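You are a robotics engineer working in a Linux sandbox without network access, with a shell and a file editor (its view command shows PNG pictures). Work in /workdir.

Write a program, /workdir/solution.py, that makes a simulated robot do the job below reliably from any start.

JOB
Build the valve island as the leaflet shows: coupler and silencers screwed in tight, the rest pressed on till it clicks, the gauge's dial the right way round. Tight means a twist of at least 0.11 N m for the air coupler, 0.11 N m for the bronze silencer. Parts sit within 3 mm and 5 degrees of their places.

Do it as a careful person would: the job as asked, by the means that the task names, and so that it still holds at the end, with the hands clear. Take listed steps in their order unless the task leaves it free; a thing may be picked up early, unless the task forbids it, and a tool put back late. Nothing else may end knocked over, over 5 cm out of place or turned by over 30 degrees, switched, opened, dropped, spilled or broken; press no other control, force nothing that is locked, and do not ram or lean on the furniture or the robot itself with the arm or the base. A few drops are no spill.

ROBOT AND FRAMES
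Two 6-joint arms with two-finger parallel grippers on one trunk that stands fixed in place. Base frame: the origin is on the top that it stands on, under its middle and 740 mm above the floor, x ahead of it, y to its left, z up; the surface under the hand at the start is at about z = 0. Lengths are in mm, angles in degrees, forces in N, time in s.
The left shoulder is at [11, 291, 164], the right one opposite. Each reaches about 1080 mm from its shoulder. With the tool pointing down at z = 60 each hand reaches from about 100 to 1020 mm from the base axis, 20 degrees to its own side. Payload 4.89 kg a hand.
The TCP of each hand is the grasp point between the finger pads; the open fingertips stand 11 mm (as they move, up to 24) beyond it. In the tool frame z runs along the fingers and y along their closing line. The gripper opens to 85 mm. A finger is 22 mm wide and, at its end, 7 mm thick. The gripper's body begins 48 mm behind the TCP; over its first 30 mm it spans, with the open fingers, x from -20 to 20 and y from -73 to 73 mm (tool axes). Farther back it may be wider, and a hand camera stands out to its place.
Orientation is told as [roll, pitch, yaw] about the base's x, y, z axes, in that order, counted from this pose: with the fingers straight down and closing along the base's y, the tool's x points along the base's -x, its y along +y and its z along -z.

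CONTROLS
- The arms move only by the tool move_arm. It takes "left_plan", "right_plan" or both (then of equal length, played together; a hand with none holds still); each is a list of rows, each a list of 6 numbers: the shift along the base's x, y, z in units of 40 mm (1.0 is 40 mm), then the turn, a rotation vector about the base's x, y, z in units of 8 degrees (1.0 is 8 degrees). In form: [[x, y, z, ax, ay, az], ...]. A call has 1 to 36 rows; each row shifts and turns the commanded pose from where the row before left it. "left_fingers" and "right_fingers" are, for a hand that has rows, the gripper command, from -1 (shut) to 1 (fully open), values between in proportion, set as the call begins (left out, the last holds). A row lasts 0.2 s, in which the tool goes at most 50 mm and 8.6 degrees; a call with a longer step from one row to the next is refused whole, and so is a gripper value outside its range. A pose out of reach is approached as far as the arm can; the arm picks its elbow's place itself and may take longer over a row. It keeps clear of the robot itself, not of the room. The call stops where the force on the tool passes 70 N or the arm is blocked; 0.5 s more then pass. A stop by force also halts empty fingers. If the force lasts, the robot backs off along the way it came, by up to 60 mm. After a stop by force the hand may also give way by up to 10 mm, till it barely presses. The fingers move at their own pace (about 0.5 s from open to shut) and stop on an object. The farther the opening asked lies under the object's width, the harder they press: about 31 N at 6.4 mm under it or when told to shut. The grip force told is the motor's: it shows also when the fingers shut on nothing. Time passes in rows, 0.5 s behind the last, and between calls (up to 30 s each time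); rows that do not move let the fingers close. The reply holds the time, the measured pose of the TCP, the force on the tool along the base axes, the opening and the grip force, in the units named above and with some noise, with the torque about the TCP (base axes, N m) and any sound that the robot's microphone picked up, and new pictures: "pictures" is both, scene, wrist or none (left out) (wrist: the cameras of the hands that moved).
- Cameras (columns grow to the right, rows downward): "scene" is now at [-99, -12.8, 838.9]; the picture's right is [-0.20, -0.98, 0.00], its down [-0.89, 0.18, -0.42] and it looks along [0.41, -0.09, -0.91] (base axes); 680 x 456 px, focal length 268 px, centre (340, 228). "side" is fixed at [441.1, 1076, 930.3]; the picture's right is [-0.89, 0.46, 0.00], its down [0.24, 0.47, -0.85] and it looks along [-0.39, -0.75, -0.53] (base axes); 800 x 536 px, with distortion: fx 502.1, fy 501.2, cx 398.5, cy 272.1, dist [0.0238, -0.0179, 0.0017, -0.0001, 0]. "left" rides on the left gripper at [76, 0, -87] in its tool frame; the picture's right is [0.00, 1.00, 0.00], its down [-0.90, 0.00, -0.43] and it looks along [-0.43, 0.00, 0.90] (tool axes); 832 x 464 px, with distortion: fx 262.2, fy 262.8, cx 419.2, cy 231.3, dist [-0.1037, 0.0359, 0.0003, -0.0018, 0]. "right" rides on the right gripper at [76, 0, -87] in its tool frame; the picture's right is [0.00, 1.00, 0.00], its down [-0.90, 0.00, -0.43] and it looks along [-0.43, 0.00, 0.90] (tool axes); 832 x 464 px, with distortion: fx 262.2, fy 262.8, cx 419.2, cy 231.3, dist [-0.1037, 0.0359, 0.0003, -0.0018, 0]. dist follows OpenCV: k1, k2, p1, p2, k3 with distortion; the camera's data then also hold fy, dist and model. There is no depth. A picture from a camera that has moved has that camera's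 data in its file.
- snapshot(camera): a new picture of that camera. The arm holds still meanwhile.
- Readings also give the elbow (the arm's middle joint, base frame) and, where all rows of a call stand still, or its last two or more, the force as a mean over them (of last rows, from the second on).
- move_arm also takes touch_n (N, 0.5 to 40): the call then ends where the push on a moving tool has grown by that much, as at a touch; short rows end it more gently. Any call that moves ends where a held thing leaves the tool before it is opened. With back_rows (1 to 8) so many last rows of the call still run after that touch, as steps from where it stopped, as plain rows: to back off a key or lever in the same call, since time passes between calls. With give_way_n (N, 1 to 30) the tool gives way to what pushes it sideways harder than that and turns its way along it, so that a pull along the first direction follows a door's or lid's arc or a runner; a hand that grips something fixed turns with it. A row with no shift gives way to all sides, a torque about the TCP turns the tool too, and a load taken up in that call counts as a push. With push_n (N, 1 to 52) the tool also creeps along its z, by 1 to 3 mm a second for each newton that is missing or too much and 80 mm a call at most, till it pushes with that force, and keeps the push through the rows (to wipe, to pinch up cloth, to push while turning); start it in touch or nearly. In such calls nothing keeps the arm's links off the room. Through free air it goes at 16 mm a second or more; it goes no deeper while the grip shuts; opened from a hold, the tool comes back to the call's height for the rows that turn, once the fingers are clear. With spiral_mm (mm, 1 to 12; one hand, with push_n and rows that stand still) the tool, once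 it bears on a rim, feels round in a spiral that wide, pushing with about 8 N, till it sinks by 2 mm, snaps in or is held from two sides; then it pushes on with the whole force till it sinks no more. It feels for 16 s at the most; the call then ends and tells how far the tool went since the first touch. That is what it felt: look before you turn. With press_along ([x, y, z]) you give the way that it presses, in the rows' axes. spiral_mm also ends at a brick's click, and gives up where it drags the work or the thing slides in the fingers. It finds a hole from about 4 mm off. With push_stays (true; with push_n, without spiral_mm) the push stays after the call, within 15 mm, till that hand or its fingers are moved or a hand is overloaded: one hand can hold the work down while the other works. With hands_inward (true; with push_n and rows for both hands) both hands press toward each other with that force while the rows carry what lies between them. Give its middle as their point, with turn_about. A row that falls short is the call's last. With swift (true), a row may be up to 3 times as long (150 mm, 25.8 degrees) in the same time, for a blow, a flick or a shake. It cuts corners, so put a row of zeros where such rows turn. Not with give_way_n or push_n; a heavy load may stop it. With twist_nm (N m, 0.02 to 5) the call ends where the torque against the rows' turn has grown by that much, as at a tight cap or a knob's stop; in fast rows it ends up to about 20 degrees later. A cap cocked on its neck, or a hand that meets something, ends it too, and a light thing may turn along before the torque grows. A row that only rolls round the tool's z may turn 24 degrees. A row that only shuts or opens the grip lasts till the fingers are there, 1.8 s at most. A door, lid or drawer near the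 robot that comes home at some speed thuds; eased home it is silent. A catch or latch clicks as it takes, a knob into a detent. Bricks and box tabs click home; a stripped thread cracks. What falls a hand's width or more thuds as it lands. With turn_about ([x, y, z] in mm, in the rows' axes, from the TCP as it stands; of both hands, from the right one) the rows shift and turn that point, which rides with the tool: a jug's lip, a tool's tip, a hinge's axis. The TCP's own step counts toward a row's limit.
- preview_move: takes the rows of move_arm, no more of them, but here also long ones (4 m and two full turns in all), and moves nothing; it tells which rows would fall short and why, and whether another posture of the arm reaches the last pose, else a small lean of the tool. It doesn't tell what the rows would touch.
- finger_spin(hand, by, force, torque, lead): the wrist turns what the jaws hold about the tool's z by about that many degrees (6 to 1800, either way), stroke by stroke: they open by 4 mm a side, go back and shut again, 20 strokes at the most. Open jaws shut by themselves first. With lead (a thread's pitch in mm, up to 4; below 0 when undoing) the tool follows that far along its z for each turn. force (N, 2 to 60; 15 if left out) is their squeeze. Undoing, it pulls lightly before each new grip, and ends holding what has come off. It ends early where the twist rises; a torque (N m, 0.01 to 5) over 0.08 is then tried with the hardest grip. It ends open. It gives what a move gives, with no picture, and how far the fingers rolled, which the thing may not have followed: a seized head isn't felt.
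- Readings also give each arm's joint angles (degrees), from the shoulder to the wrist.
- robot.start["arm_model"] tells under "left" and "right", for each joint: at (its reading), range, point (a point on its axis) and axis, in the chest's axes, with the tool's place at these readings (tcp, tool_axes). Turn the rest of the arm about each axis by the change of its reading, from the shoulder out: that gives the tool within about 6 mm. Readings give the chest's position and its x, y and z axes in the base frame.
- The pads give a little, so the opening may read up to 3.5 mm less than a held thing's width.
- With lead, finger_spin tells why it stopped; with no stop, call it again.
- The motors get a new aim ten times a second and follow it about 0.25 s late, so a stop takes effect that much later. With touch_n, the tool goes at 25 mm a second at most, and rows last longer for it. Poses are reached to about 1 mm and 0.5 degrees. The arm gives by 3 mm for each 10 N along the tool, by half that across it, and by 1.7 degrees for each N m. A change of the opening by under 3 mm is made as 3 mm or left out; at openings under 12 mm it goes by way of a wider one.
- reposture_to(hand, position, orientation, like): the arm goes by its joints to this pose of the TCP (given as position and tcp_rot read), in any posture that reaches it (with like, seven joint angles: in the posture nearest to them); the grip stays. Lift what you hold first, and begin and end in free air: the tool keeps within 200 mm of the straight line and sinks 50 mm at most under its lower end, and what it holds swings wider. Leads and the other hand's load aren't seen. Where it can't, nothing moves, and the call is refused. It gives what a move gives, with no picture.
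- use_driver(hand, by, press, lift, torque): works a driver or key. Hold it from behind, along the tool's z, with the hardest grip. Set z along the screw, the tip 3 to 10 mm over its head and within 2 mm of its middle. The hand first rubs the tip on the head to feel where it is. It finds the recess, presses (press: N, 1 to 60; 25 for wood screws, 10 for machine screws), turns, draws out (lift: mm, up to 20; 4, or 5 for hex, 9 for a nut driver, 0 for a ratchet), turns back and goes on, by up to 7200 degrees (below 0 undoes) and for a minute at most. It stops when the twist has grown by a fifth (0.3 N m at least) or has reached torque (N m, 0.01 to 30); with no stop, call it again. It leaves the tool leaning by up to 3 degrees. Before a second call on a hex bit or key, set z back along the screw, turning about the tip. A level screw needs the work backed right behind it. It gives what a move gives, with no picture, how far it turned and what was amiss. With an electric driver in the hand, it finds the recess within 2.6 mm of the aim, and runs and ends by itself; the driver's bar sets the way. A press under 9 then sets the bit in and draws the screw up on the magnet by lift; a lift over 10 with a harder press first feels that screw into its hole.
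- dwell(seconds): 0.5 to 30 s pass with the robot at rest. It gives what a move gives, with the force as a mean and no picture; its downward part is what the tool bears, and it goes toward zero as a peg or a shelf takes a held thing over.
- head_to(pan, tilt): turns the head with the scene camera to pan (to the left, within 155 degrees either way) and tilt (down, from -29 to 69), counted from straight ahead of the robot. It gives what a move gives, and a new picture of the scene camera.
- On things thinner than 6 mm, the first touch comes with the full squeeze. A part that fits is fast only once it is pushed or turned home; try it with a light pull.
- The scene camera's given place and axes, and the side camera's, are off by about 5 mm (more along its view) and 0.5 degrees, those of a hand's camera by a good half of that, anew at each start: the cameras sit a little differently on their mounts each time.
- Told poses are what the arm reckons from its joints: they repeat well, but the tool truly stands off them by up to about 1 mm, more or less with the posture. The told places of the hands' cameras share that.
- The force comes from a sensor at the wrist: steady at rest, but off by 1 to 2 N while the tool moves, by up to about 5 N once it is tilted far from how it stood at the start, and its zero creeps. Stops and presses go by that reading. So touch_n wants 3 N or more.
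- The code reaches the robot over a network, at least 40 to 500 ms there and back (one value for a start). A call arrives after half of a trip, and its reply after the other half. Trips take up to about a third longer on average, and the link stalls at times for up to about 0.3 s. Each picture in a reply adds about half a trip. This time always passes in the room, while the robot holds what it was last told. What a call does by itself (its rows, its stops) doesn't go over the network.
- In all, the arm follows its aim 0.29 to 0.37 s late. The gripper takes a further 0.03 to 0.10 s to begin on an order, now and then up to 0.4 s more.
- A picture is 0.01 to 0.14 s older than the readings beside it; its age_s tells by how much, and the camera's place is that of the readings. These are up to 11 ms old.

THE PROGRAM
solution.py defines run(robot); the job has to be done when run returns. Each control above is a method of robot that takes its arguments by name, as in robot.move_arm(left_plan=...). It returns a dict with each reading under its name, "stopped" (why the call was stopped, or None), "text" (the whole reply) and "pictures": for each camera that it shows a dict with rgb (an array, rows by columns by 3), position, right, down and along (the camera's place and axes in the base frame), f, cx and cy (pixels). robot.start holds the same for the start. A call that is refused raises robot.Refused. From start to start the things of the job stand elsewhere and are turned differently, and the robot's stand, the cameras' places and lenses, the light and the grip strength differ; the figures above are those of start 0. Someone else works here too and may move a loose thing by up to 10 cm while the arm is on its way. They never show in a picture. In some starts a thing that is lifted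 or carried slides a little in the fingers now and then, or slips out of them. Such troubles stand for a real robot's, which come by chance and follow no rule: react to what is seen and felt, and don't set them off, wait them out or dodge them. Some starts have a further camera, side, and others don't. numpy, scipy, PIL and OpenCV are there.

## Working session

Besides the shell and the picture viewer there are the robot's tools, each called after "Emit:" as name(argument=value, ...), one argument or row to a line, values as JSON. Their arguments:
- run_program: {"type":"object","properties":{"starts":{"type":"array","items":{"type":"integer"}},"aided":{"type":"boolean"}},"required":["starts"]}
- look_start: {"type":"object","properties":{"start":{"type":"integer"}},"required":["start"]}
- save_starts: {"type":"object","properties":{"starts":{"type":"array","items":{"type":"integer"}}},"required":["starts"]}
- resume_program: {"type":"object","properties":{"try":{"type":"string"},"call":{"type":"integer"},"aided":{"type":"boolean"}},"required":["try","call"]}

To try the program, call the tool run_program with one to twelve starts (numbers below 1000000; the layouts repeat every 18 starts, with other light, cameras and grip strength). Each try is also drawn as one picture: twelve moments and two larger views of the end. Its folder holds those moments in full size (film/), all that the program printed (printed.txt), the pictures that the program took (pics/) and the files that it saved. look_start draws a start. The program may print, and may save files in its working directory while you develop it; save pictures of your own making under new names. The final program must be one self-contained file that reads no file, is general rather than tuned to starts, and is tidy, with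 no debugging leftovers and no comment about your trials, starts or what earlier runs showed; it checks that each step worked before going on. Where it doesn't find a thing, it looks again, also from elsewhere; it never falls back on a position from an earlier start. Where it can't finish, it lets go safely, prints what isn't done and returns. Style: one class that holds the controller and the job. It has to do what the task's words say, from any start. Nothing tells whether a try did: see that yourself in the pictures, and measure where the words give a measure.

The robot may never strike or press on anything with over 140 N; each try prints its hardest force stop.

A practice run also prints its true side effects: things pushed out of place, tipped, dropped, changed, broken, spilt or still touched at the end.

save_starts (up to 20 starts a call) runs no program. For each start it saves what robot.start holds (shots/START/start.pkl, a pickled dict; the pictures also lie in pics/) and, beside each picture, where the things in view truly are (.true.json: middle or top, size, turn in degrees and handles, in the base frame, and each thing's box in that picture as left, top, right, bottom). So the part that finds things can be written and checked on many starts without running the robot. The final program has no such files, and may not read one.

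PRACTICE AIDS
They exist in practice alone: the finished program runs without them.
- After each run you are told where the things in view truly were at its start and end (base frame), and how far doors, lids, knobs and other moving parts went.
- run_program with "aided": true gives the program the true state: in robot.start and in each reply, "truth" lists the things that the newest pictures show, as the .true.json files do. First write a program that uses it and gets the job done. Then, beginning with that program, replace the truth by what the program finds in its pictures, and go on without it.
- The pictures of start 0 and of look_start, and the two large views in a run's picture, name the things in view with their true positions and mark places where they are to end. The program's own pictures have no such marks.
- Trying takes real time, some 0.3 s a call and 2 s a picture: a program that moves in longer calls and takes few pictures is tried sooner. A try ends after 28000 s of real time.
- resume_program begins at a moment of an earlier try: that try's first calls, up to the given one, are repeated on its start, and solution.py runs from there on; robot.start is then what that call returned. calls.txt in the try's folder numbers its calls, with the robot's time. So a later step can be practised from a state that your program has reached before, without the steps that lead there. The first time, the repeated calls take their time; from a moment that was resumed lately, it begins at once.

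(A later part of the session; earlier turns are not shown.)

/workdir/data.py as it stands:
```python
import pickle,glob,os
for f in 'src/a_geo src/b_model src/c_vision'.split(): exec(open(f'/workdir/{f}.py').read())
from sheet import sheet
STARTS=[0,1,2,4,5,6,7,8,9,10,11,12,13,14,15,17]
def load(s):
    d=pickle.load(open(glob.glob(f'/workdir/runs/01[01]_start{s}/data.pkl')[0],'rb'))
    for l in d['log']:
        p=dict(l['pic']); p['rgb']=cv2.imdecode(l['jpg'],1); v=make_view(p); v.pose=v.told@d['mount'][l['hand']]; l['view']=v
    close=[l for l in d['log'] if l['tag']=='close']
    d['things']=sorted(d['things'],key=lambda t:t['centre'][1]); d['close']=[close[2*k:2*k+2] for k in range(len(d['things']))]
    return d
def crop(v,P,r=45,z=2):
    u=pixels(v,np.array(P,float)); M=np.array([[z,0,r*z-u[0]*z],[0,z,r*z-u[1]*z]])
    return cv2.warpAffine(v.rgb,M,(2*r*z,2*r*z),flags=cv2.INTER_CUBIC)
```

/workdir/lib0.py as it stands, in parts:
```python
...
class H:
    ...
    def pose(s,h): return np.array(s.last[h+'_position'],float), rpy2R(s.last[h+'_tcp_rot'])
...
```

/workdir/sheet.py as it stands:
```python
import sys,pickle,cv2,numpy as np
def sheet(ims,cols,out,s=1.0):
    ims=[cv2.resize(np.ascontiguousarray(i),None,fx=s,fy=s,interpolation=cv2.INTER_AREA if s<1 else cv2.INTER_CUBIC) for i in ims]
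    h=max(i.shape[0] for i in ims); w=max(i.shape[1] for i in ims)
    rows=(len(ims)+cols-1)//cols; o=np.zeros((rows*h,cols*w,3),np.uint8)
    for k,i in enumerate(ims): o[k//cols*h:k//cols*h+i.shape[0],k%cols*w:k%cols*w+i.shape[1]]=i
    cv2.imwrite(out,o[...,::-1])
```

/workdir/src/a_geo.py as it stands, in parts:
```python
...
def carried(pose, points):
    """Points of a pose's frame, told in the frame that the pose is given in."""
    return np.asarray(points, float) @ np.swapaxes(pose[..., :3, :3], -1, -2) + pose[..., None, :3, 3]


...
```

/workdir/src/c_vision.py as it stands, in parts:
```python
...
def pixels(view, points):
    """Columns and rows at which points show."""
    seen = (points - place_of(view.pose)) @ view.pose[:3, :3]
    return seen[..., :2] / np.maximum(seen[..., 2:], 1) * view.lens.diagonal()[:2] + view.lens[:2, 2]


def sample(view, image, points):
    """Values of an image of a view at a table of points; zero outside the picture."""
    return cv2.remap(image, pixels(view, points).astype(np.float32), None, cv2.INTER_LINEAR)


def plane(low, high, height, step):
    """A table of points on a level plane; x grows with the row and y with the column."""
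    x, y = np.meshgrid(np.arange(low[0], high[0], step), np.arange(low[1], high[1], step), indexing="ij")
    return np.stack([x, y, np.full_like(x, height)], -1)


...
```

View /workdir/v/a.png

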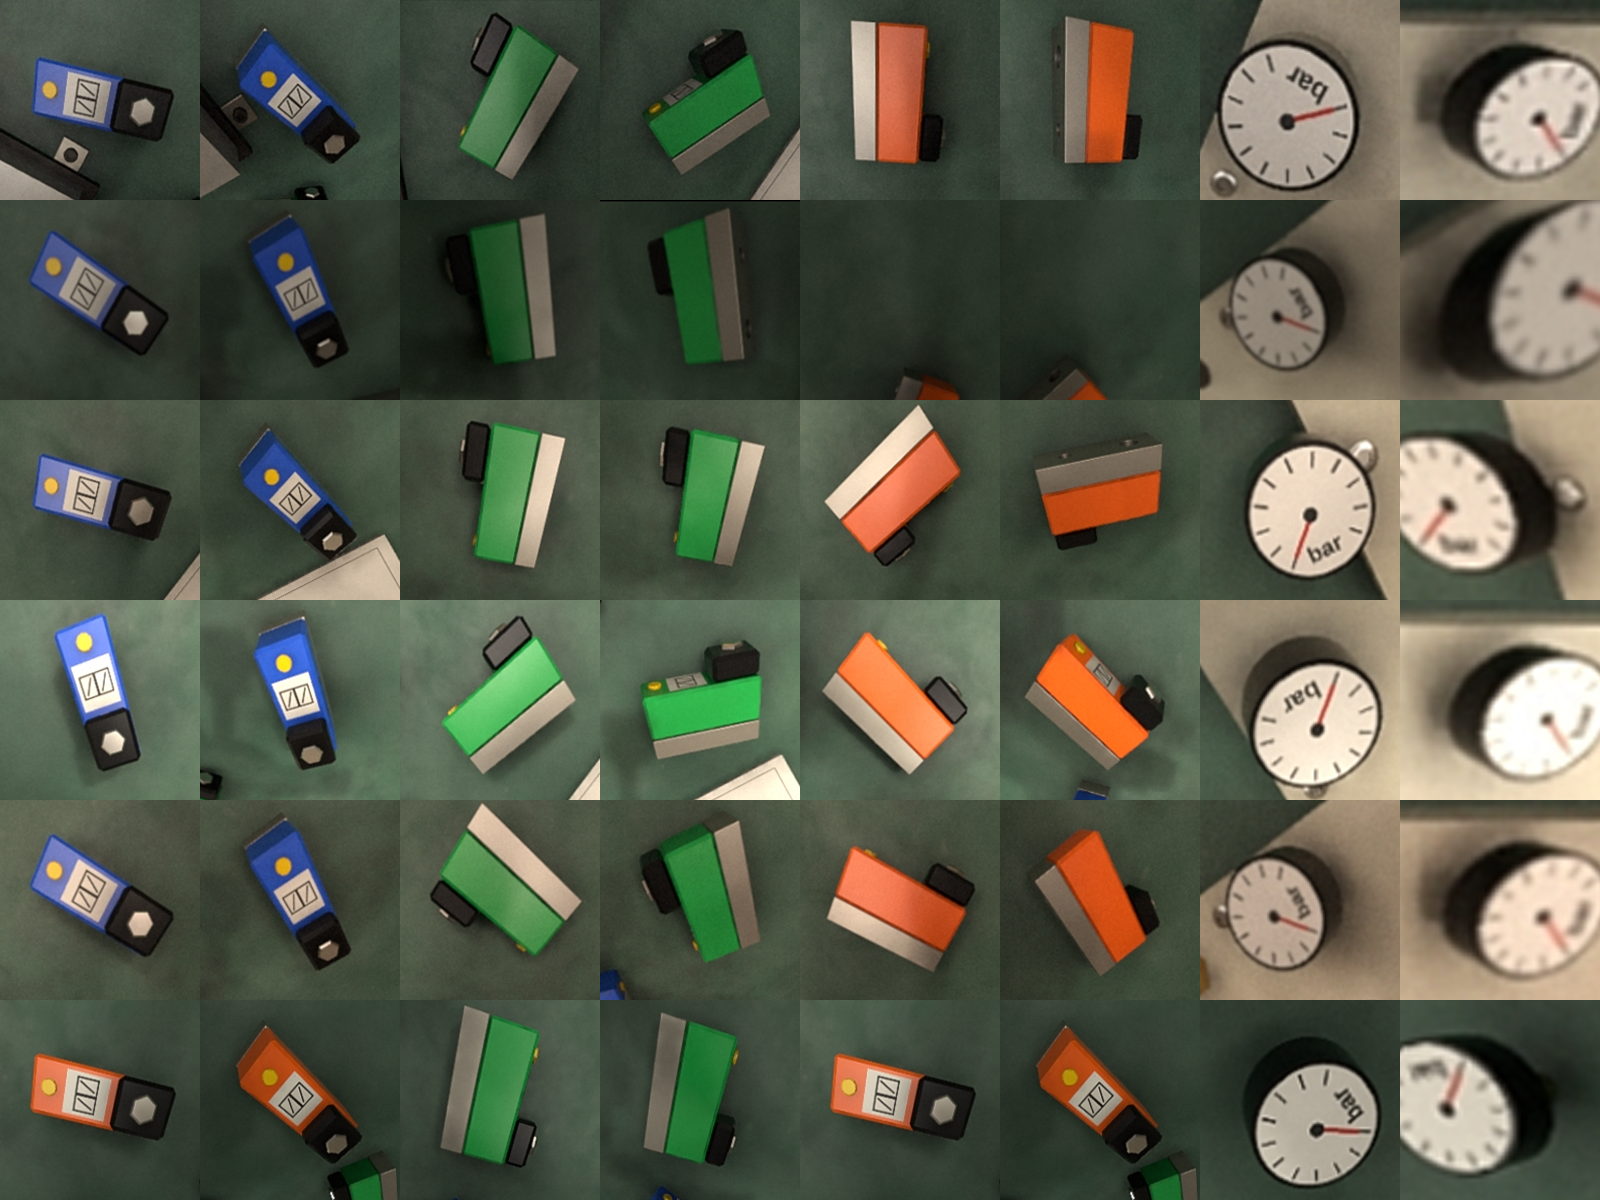

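View /workdir/v/b.png

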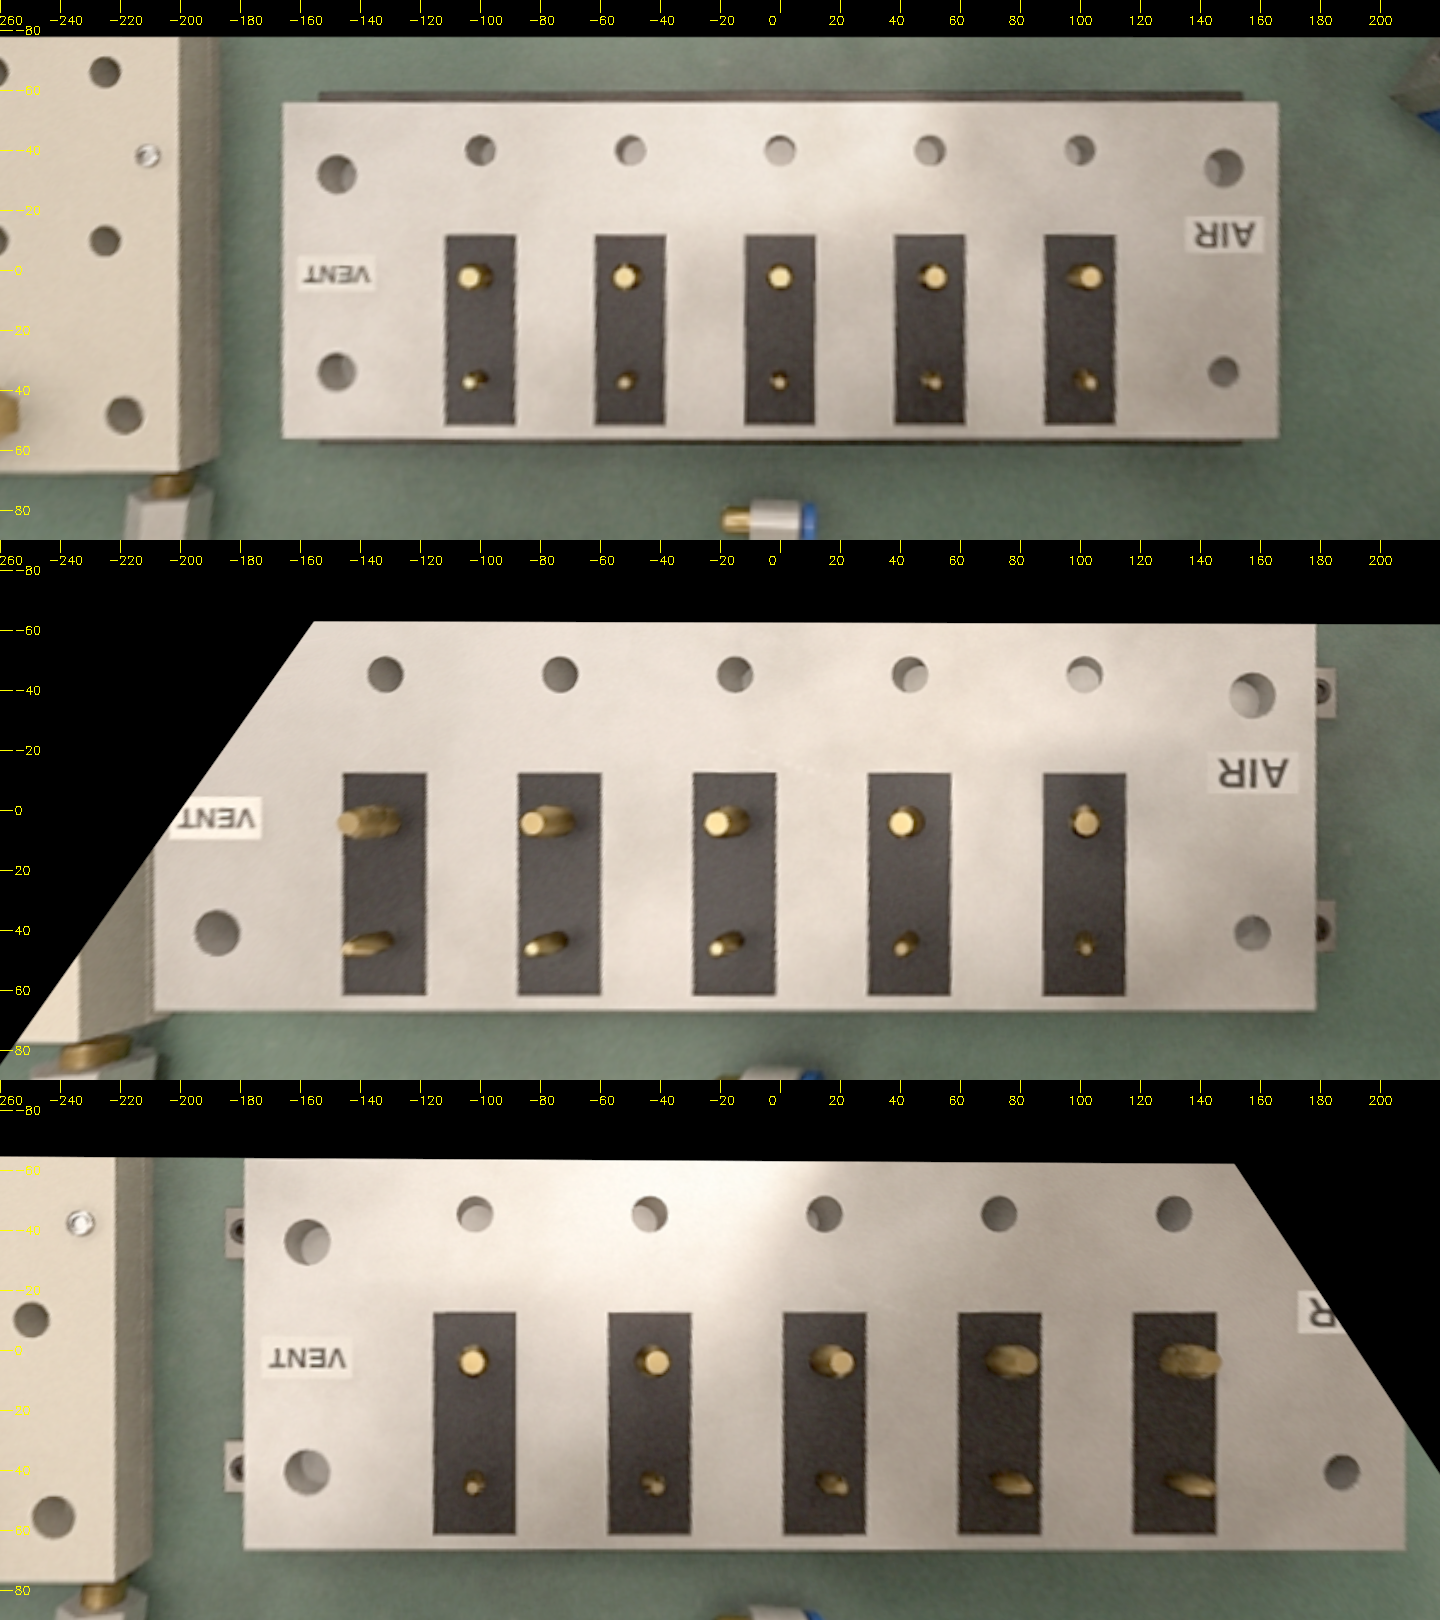

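```bash
cd /workdir && python - <<'EOF'
from data import *
out=[]
def ortho(v,M,lo,hi,z,k=4):
    T=carried(M,plane(lo,hi,z,1/k)); im=sample(v,v.rgb,T)
    im=(255*(im/255.)**0.55).astype('u1')
    for x in range(lo[0],hi[0],10): cv2.line(im,(0,(x-lo[0])*k),(12,(x-lo[0])*k),(255,255,0)); cv2.putText(im,str(x),(14,(x-lo[0])*k+4),0,0.4,(255,255,0))
    for y in range(lo[1],hi[1],10): cv2.line(im,((y-lo[1])*k,0),((y-lo[1])*k,12),(255,255,0)); cv2.putText(im,str(y),((y-lo[1])*k-16,24),0,0.35,(255,255,0))
    return im
for s,name,z in ((0,'coupler',8),(17,'coupler',8),(13,'coupler',8),(5,'coupler',8)):
    d=load(s); k=[i for i,t in enumerate(d['things']) if name in t['name']][0]; l=d['close'][k][0]; print(l['view'].pose[:3,3]-d['man'][l['hand']][:3,3])
    out.append(ortho(l['view'],d['man'][l['hand']],(-80,-230),(90,-140),z))
sheet(out,4,'v/a.png')
d=load(14); sv=[l for l in d['log'] if l['tag']=='survey']
out=[]
for l in sv:
    r=l['view'].pose[:3,3]-d['man'][l['hand']][:3,3]
    if abs(r[0])<30 and r[1]<-300: out.append(ortho(l['view'],d['man'][l['hand']],(-90,-380),(80,-180),20))
    if abs(r[0])<30 and r[1]>300: out.append(ortho(l['view'],d['man'][l['hand']],(-90,440),(80,640),0))
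sheet(out,2,'v/b.png')
a=cv2.imread('v/a.png');b=cv2.imread('v/b.png'); sheet([a[...,::-1],b[...,::-1]],1,'v/a.png')
EOF
```

```text
[  16.26003603 -192.54149226  170.95194976]
[  56.55123201 -203.81802362  177.11601756]
[  43.46956421 -192.08727229  171.33955462]
[  15.54552592 -187.52211784  173.70711576]
```

View /workdir/v/a.png

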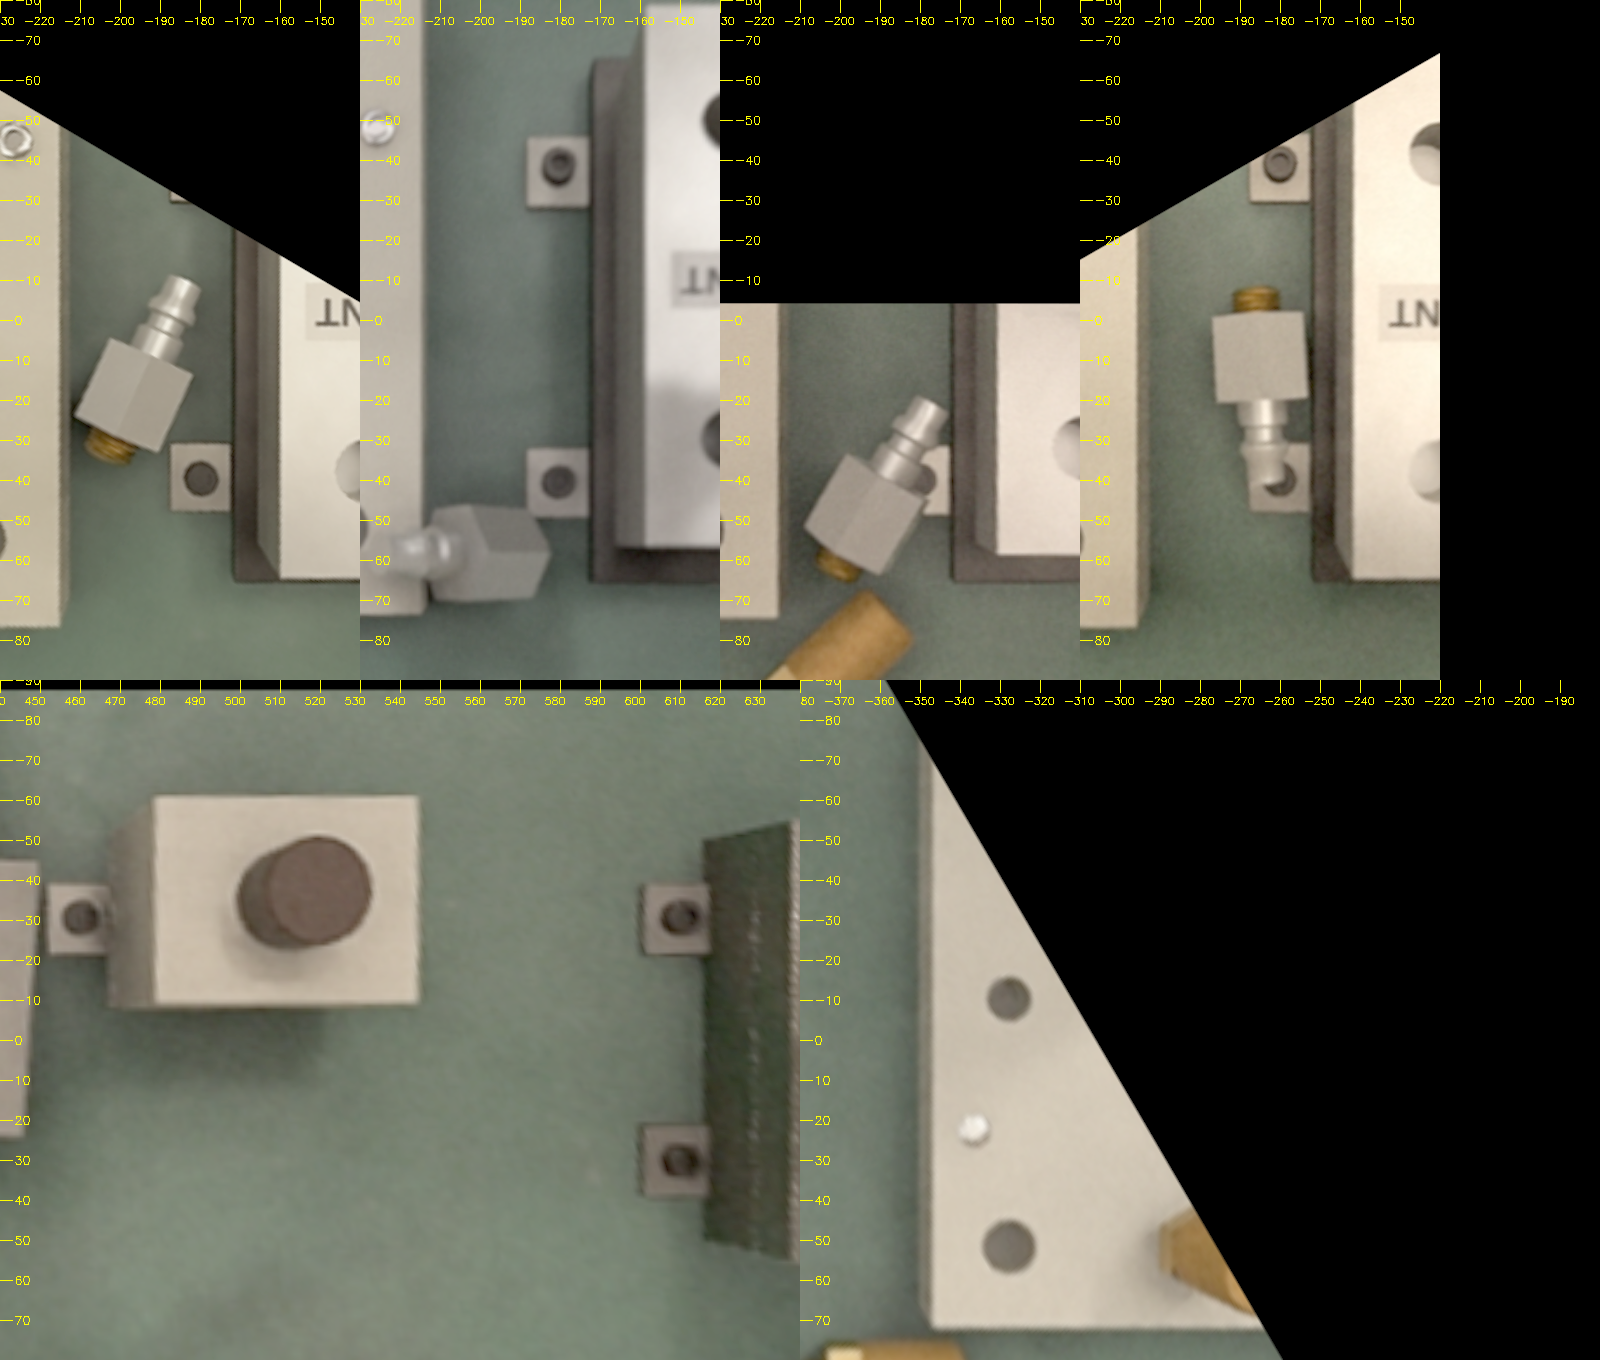

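```bash
cd /workdir && python - <<'EOF'
from data import *
W=700
img=np.zeros((2,W,W,3),np.float64); cnt=np.zeros((2,W,W,1))
mats=[]
for s in STARTS:
    d=load(s)
    for t,ls in zip(d['things'],d['close']):
        for l in ls:
            v=l['view']; f=np.log(cv2.GaussianBlur(v.rgb.astype('f4'),(0,0),0.8)+6)
            top=f[:240].reshape(-1,3)[::7]; g=top[(top[:,1]-top[:,0]>0.06)&(top[:,1]-top[:,2]>0.03)]
            m=np.median(g,0); mats.append([s,m[0]-m[1],m[2]-m[1],m.mean()])
            u=pixels(v,np.array(t['centre'],float)).astype(int); r=55
            c=(f-m)[max(0,u[1]-r):u[1]+r,u[0]-r:u[0]+r].reshape(-1,3); col=v.rgb[max(0,u[1]-r):u[1]+r,u[0]-r:u[0]+r].reshape(-1,3)
            U,V,L=c[:,0]-c[:,1],c[:,2]-c[:,1],c.mean(1)
            for k,(a,b) in enumerate(((U,V),(U,L))):
                x=np.clip(((a+1.75)/3.5*W).astype(int),0,W-1); y=np.clip(((1.75-b)/3.5*W).astype(int),0,W-1)
                np.add.at(img[k],(y,x),col); np.add.at(cnt[k],(y,x),1)
out=img/np.maximum(cnt,1); out=out/np.maximum(out.max(-1,keepdims=True),1)*np.clip(np.log(cnt+1)/6,0,1)*255
out=out.astype('u1').copy()
for o in out:
    for t in np.arange(-1.5,1.6,0.5):
        p=int((t+1.75)/3.5*W); cv2.line(o,(p,0),(p,W),(60,60,60)); cv2.line(o,(0,p),(W,p),(60,60,60)); cv2.putText(o,str(t),(p,12),0,0.4,(255,255,255)); cv2.putText(o,str(-t),(0,p),0,0.4,(255,255,255))
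sheet(list(out),2,'v/a.png')
mats=np.array(mats)
for s in STARTS: print(s,mats[mats[:,0]==s,1:].mean(0).round(2),mats[mats[:,0]==s,1:].std(0).round(2))
EOF
```

```text
0 [-0.18 -0.27  4.1 ] [0.01 0.01 0.08]
1 [-0.23 -0.14  4.11] [0.02 0.01 0.08]
2 [-0.2  -0.24  4.13] [0.02 0.01 0.12]
4 [-0.17 -0.27  4.09] [0.02 0.01 0.12]
5 [-0.15 -0.29  4.27] [0.02 0.01 0.1 ]
6 [-0.19 -0.19  4.17] [0.02 0.01 0.1 ]
7 [-0.21 -0.25  3.98] [0.02 0.01 0.1 ]
8 [-0.19 -0.22  4.13] [0.02 0.01 0.08]
9 [-0.19 -0.22  3.95] [0.02 0.01 0.1 ]
10 [-0.16 -0.22  4.33] [0.02 0.01 0.06]
11 [-0.18 -0.21  4.56] [0.02 0.01 0.12]
12 [-0.11 -0.24  4.11] [0.01 0.01 0.09]
13 [-0.13 -0.24  4.29] [0.01 0.01 0.06]
14 [-0.18 -0.22  4.3 ] [0.01 0.01 0.08]
15 [-0.21 -0.21  4.17] [0.02 0.01 0.09]
17 [-0.2  -0.15  4.19] [0.02 0.01 0.09]
```

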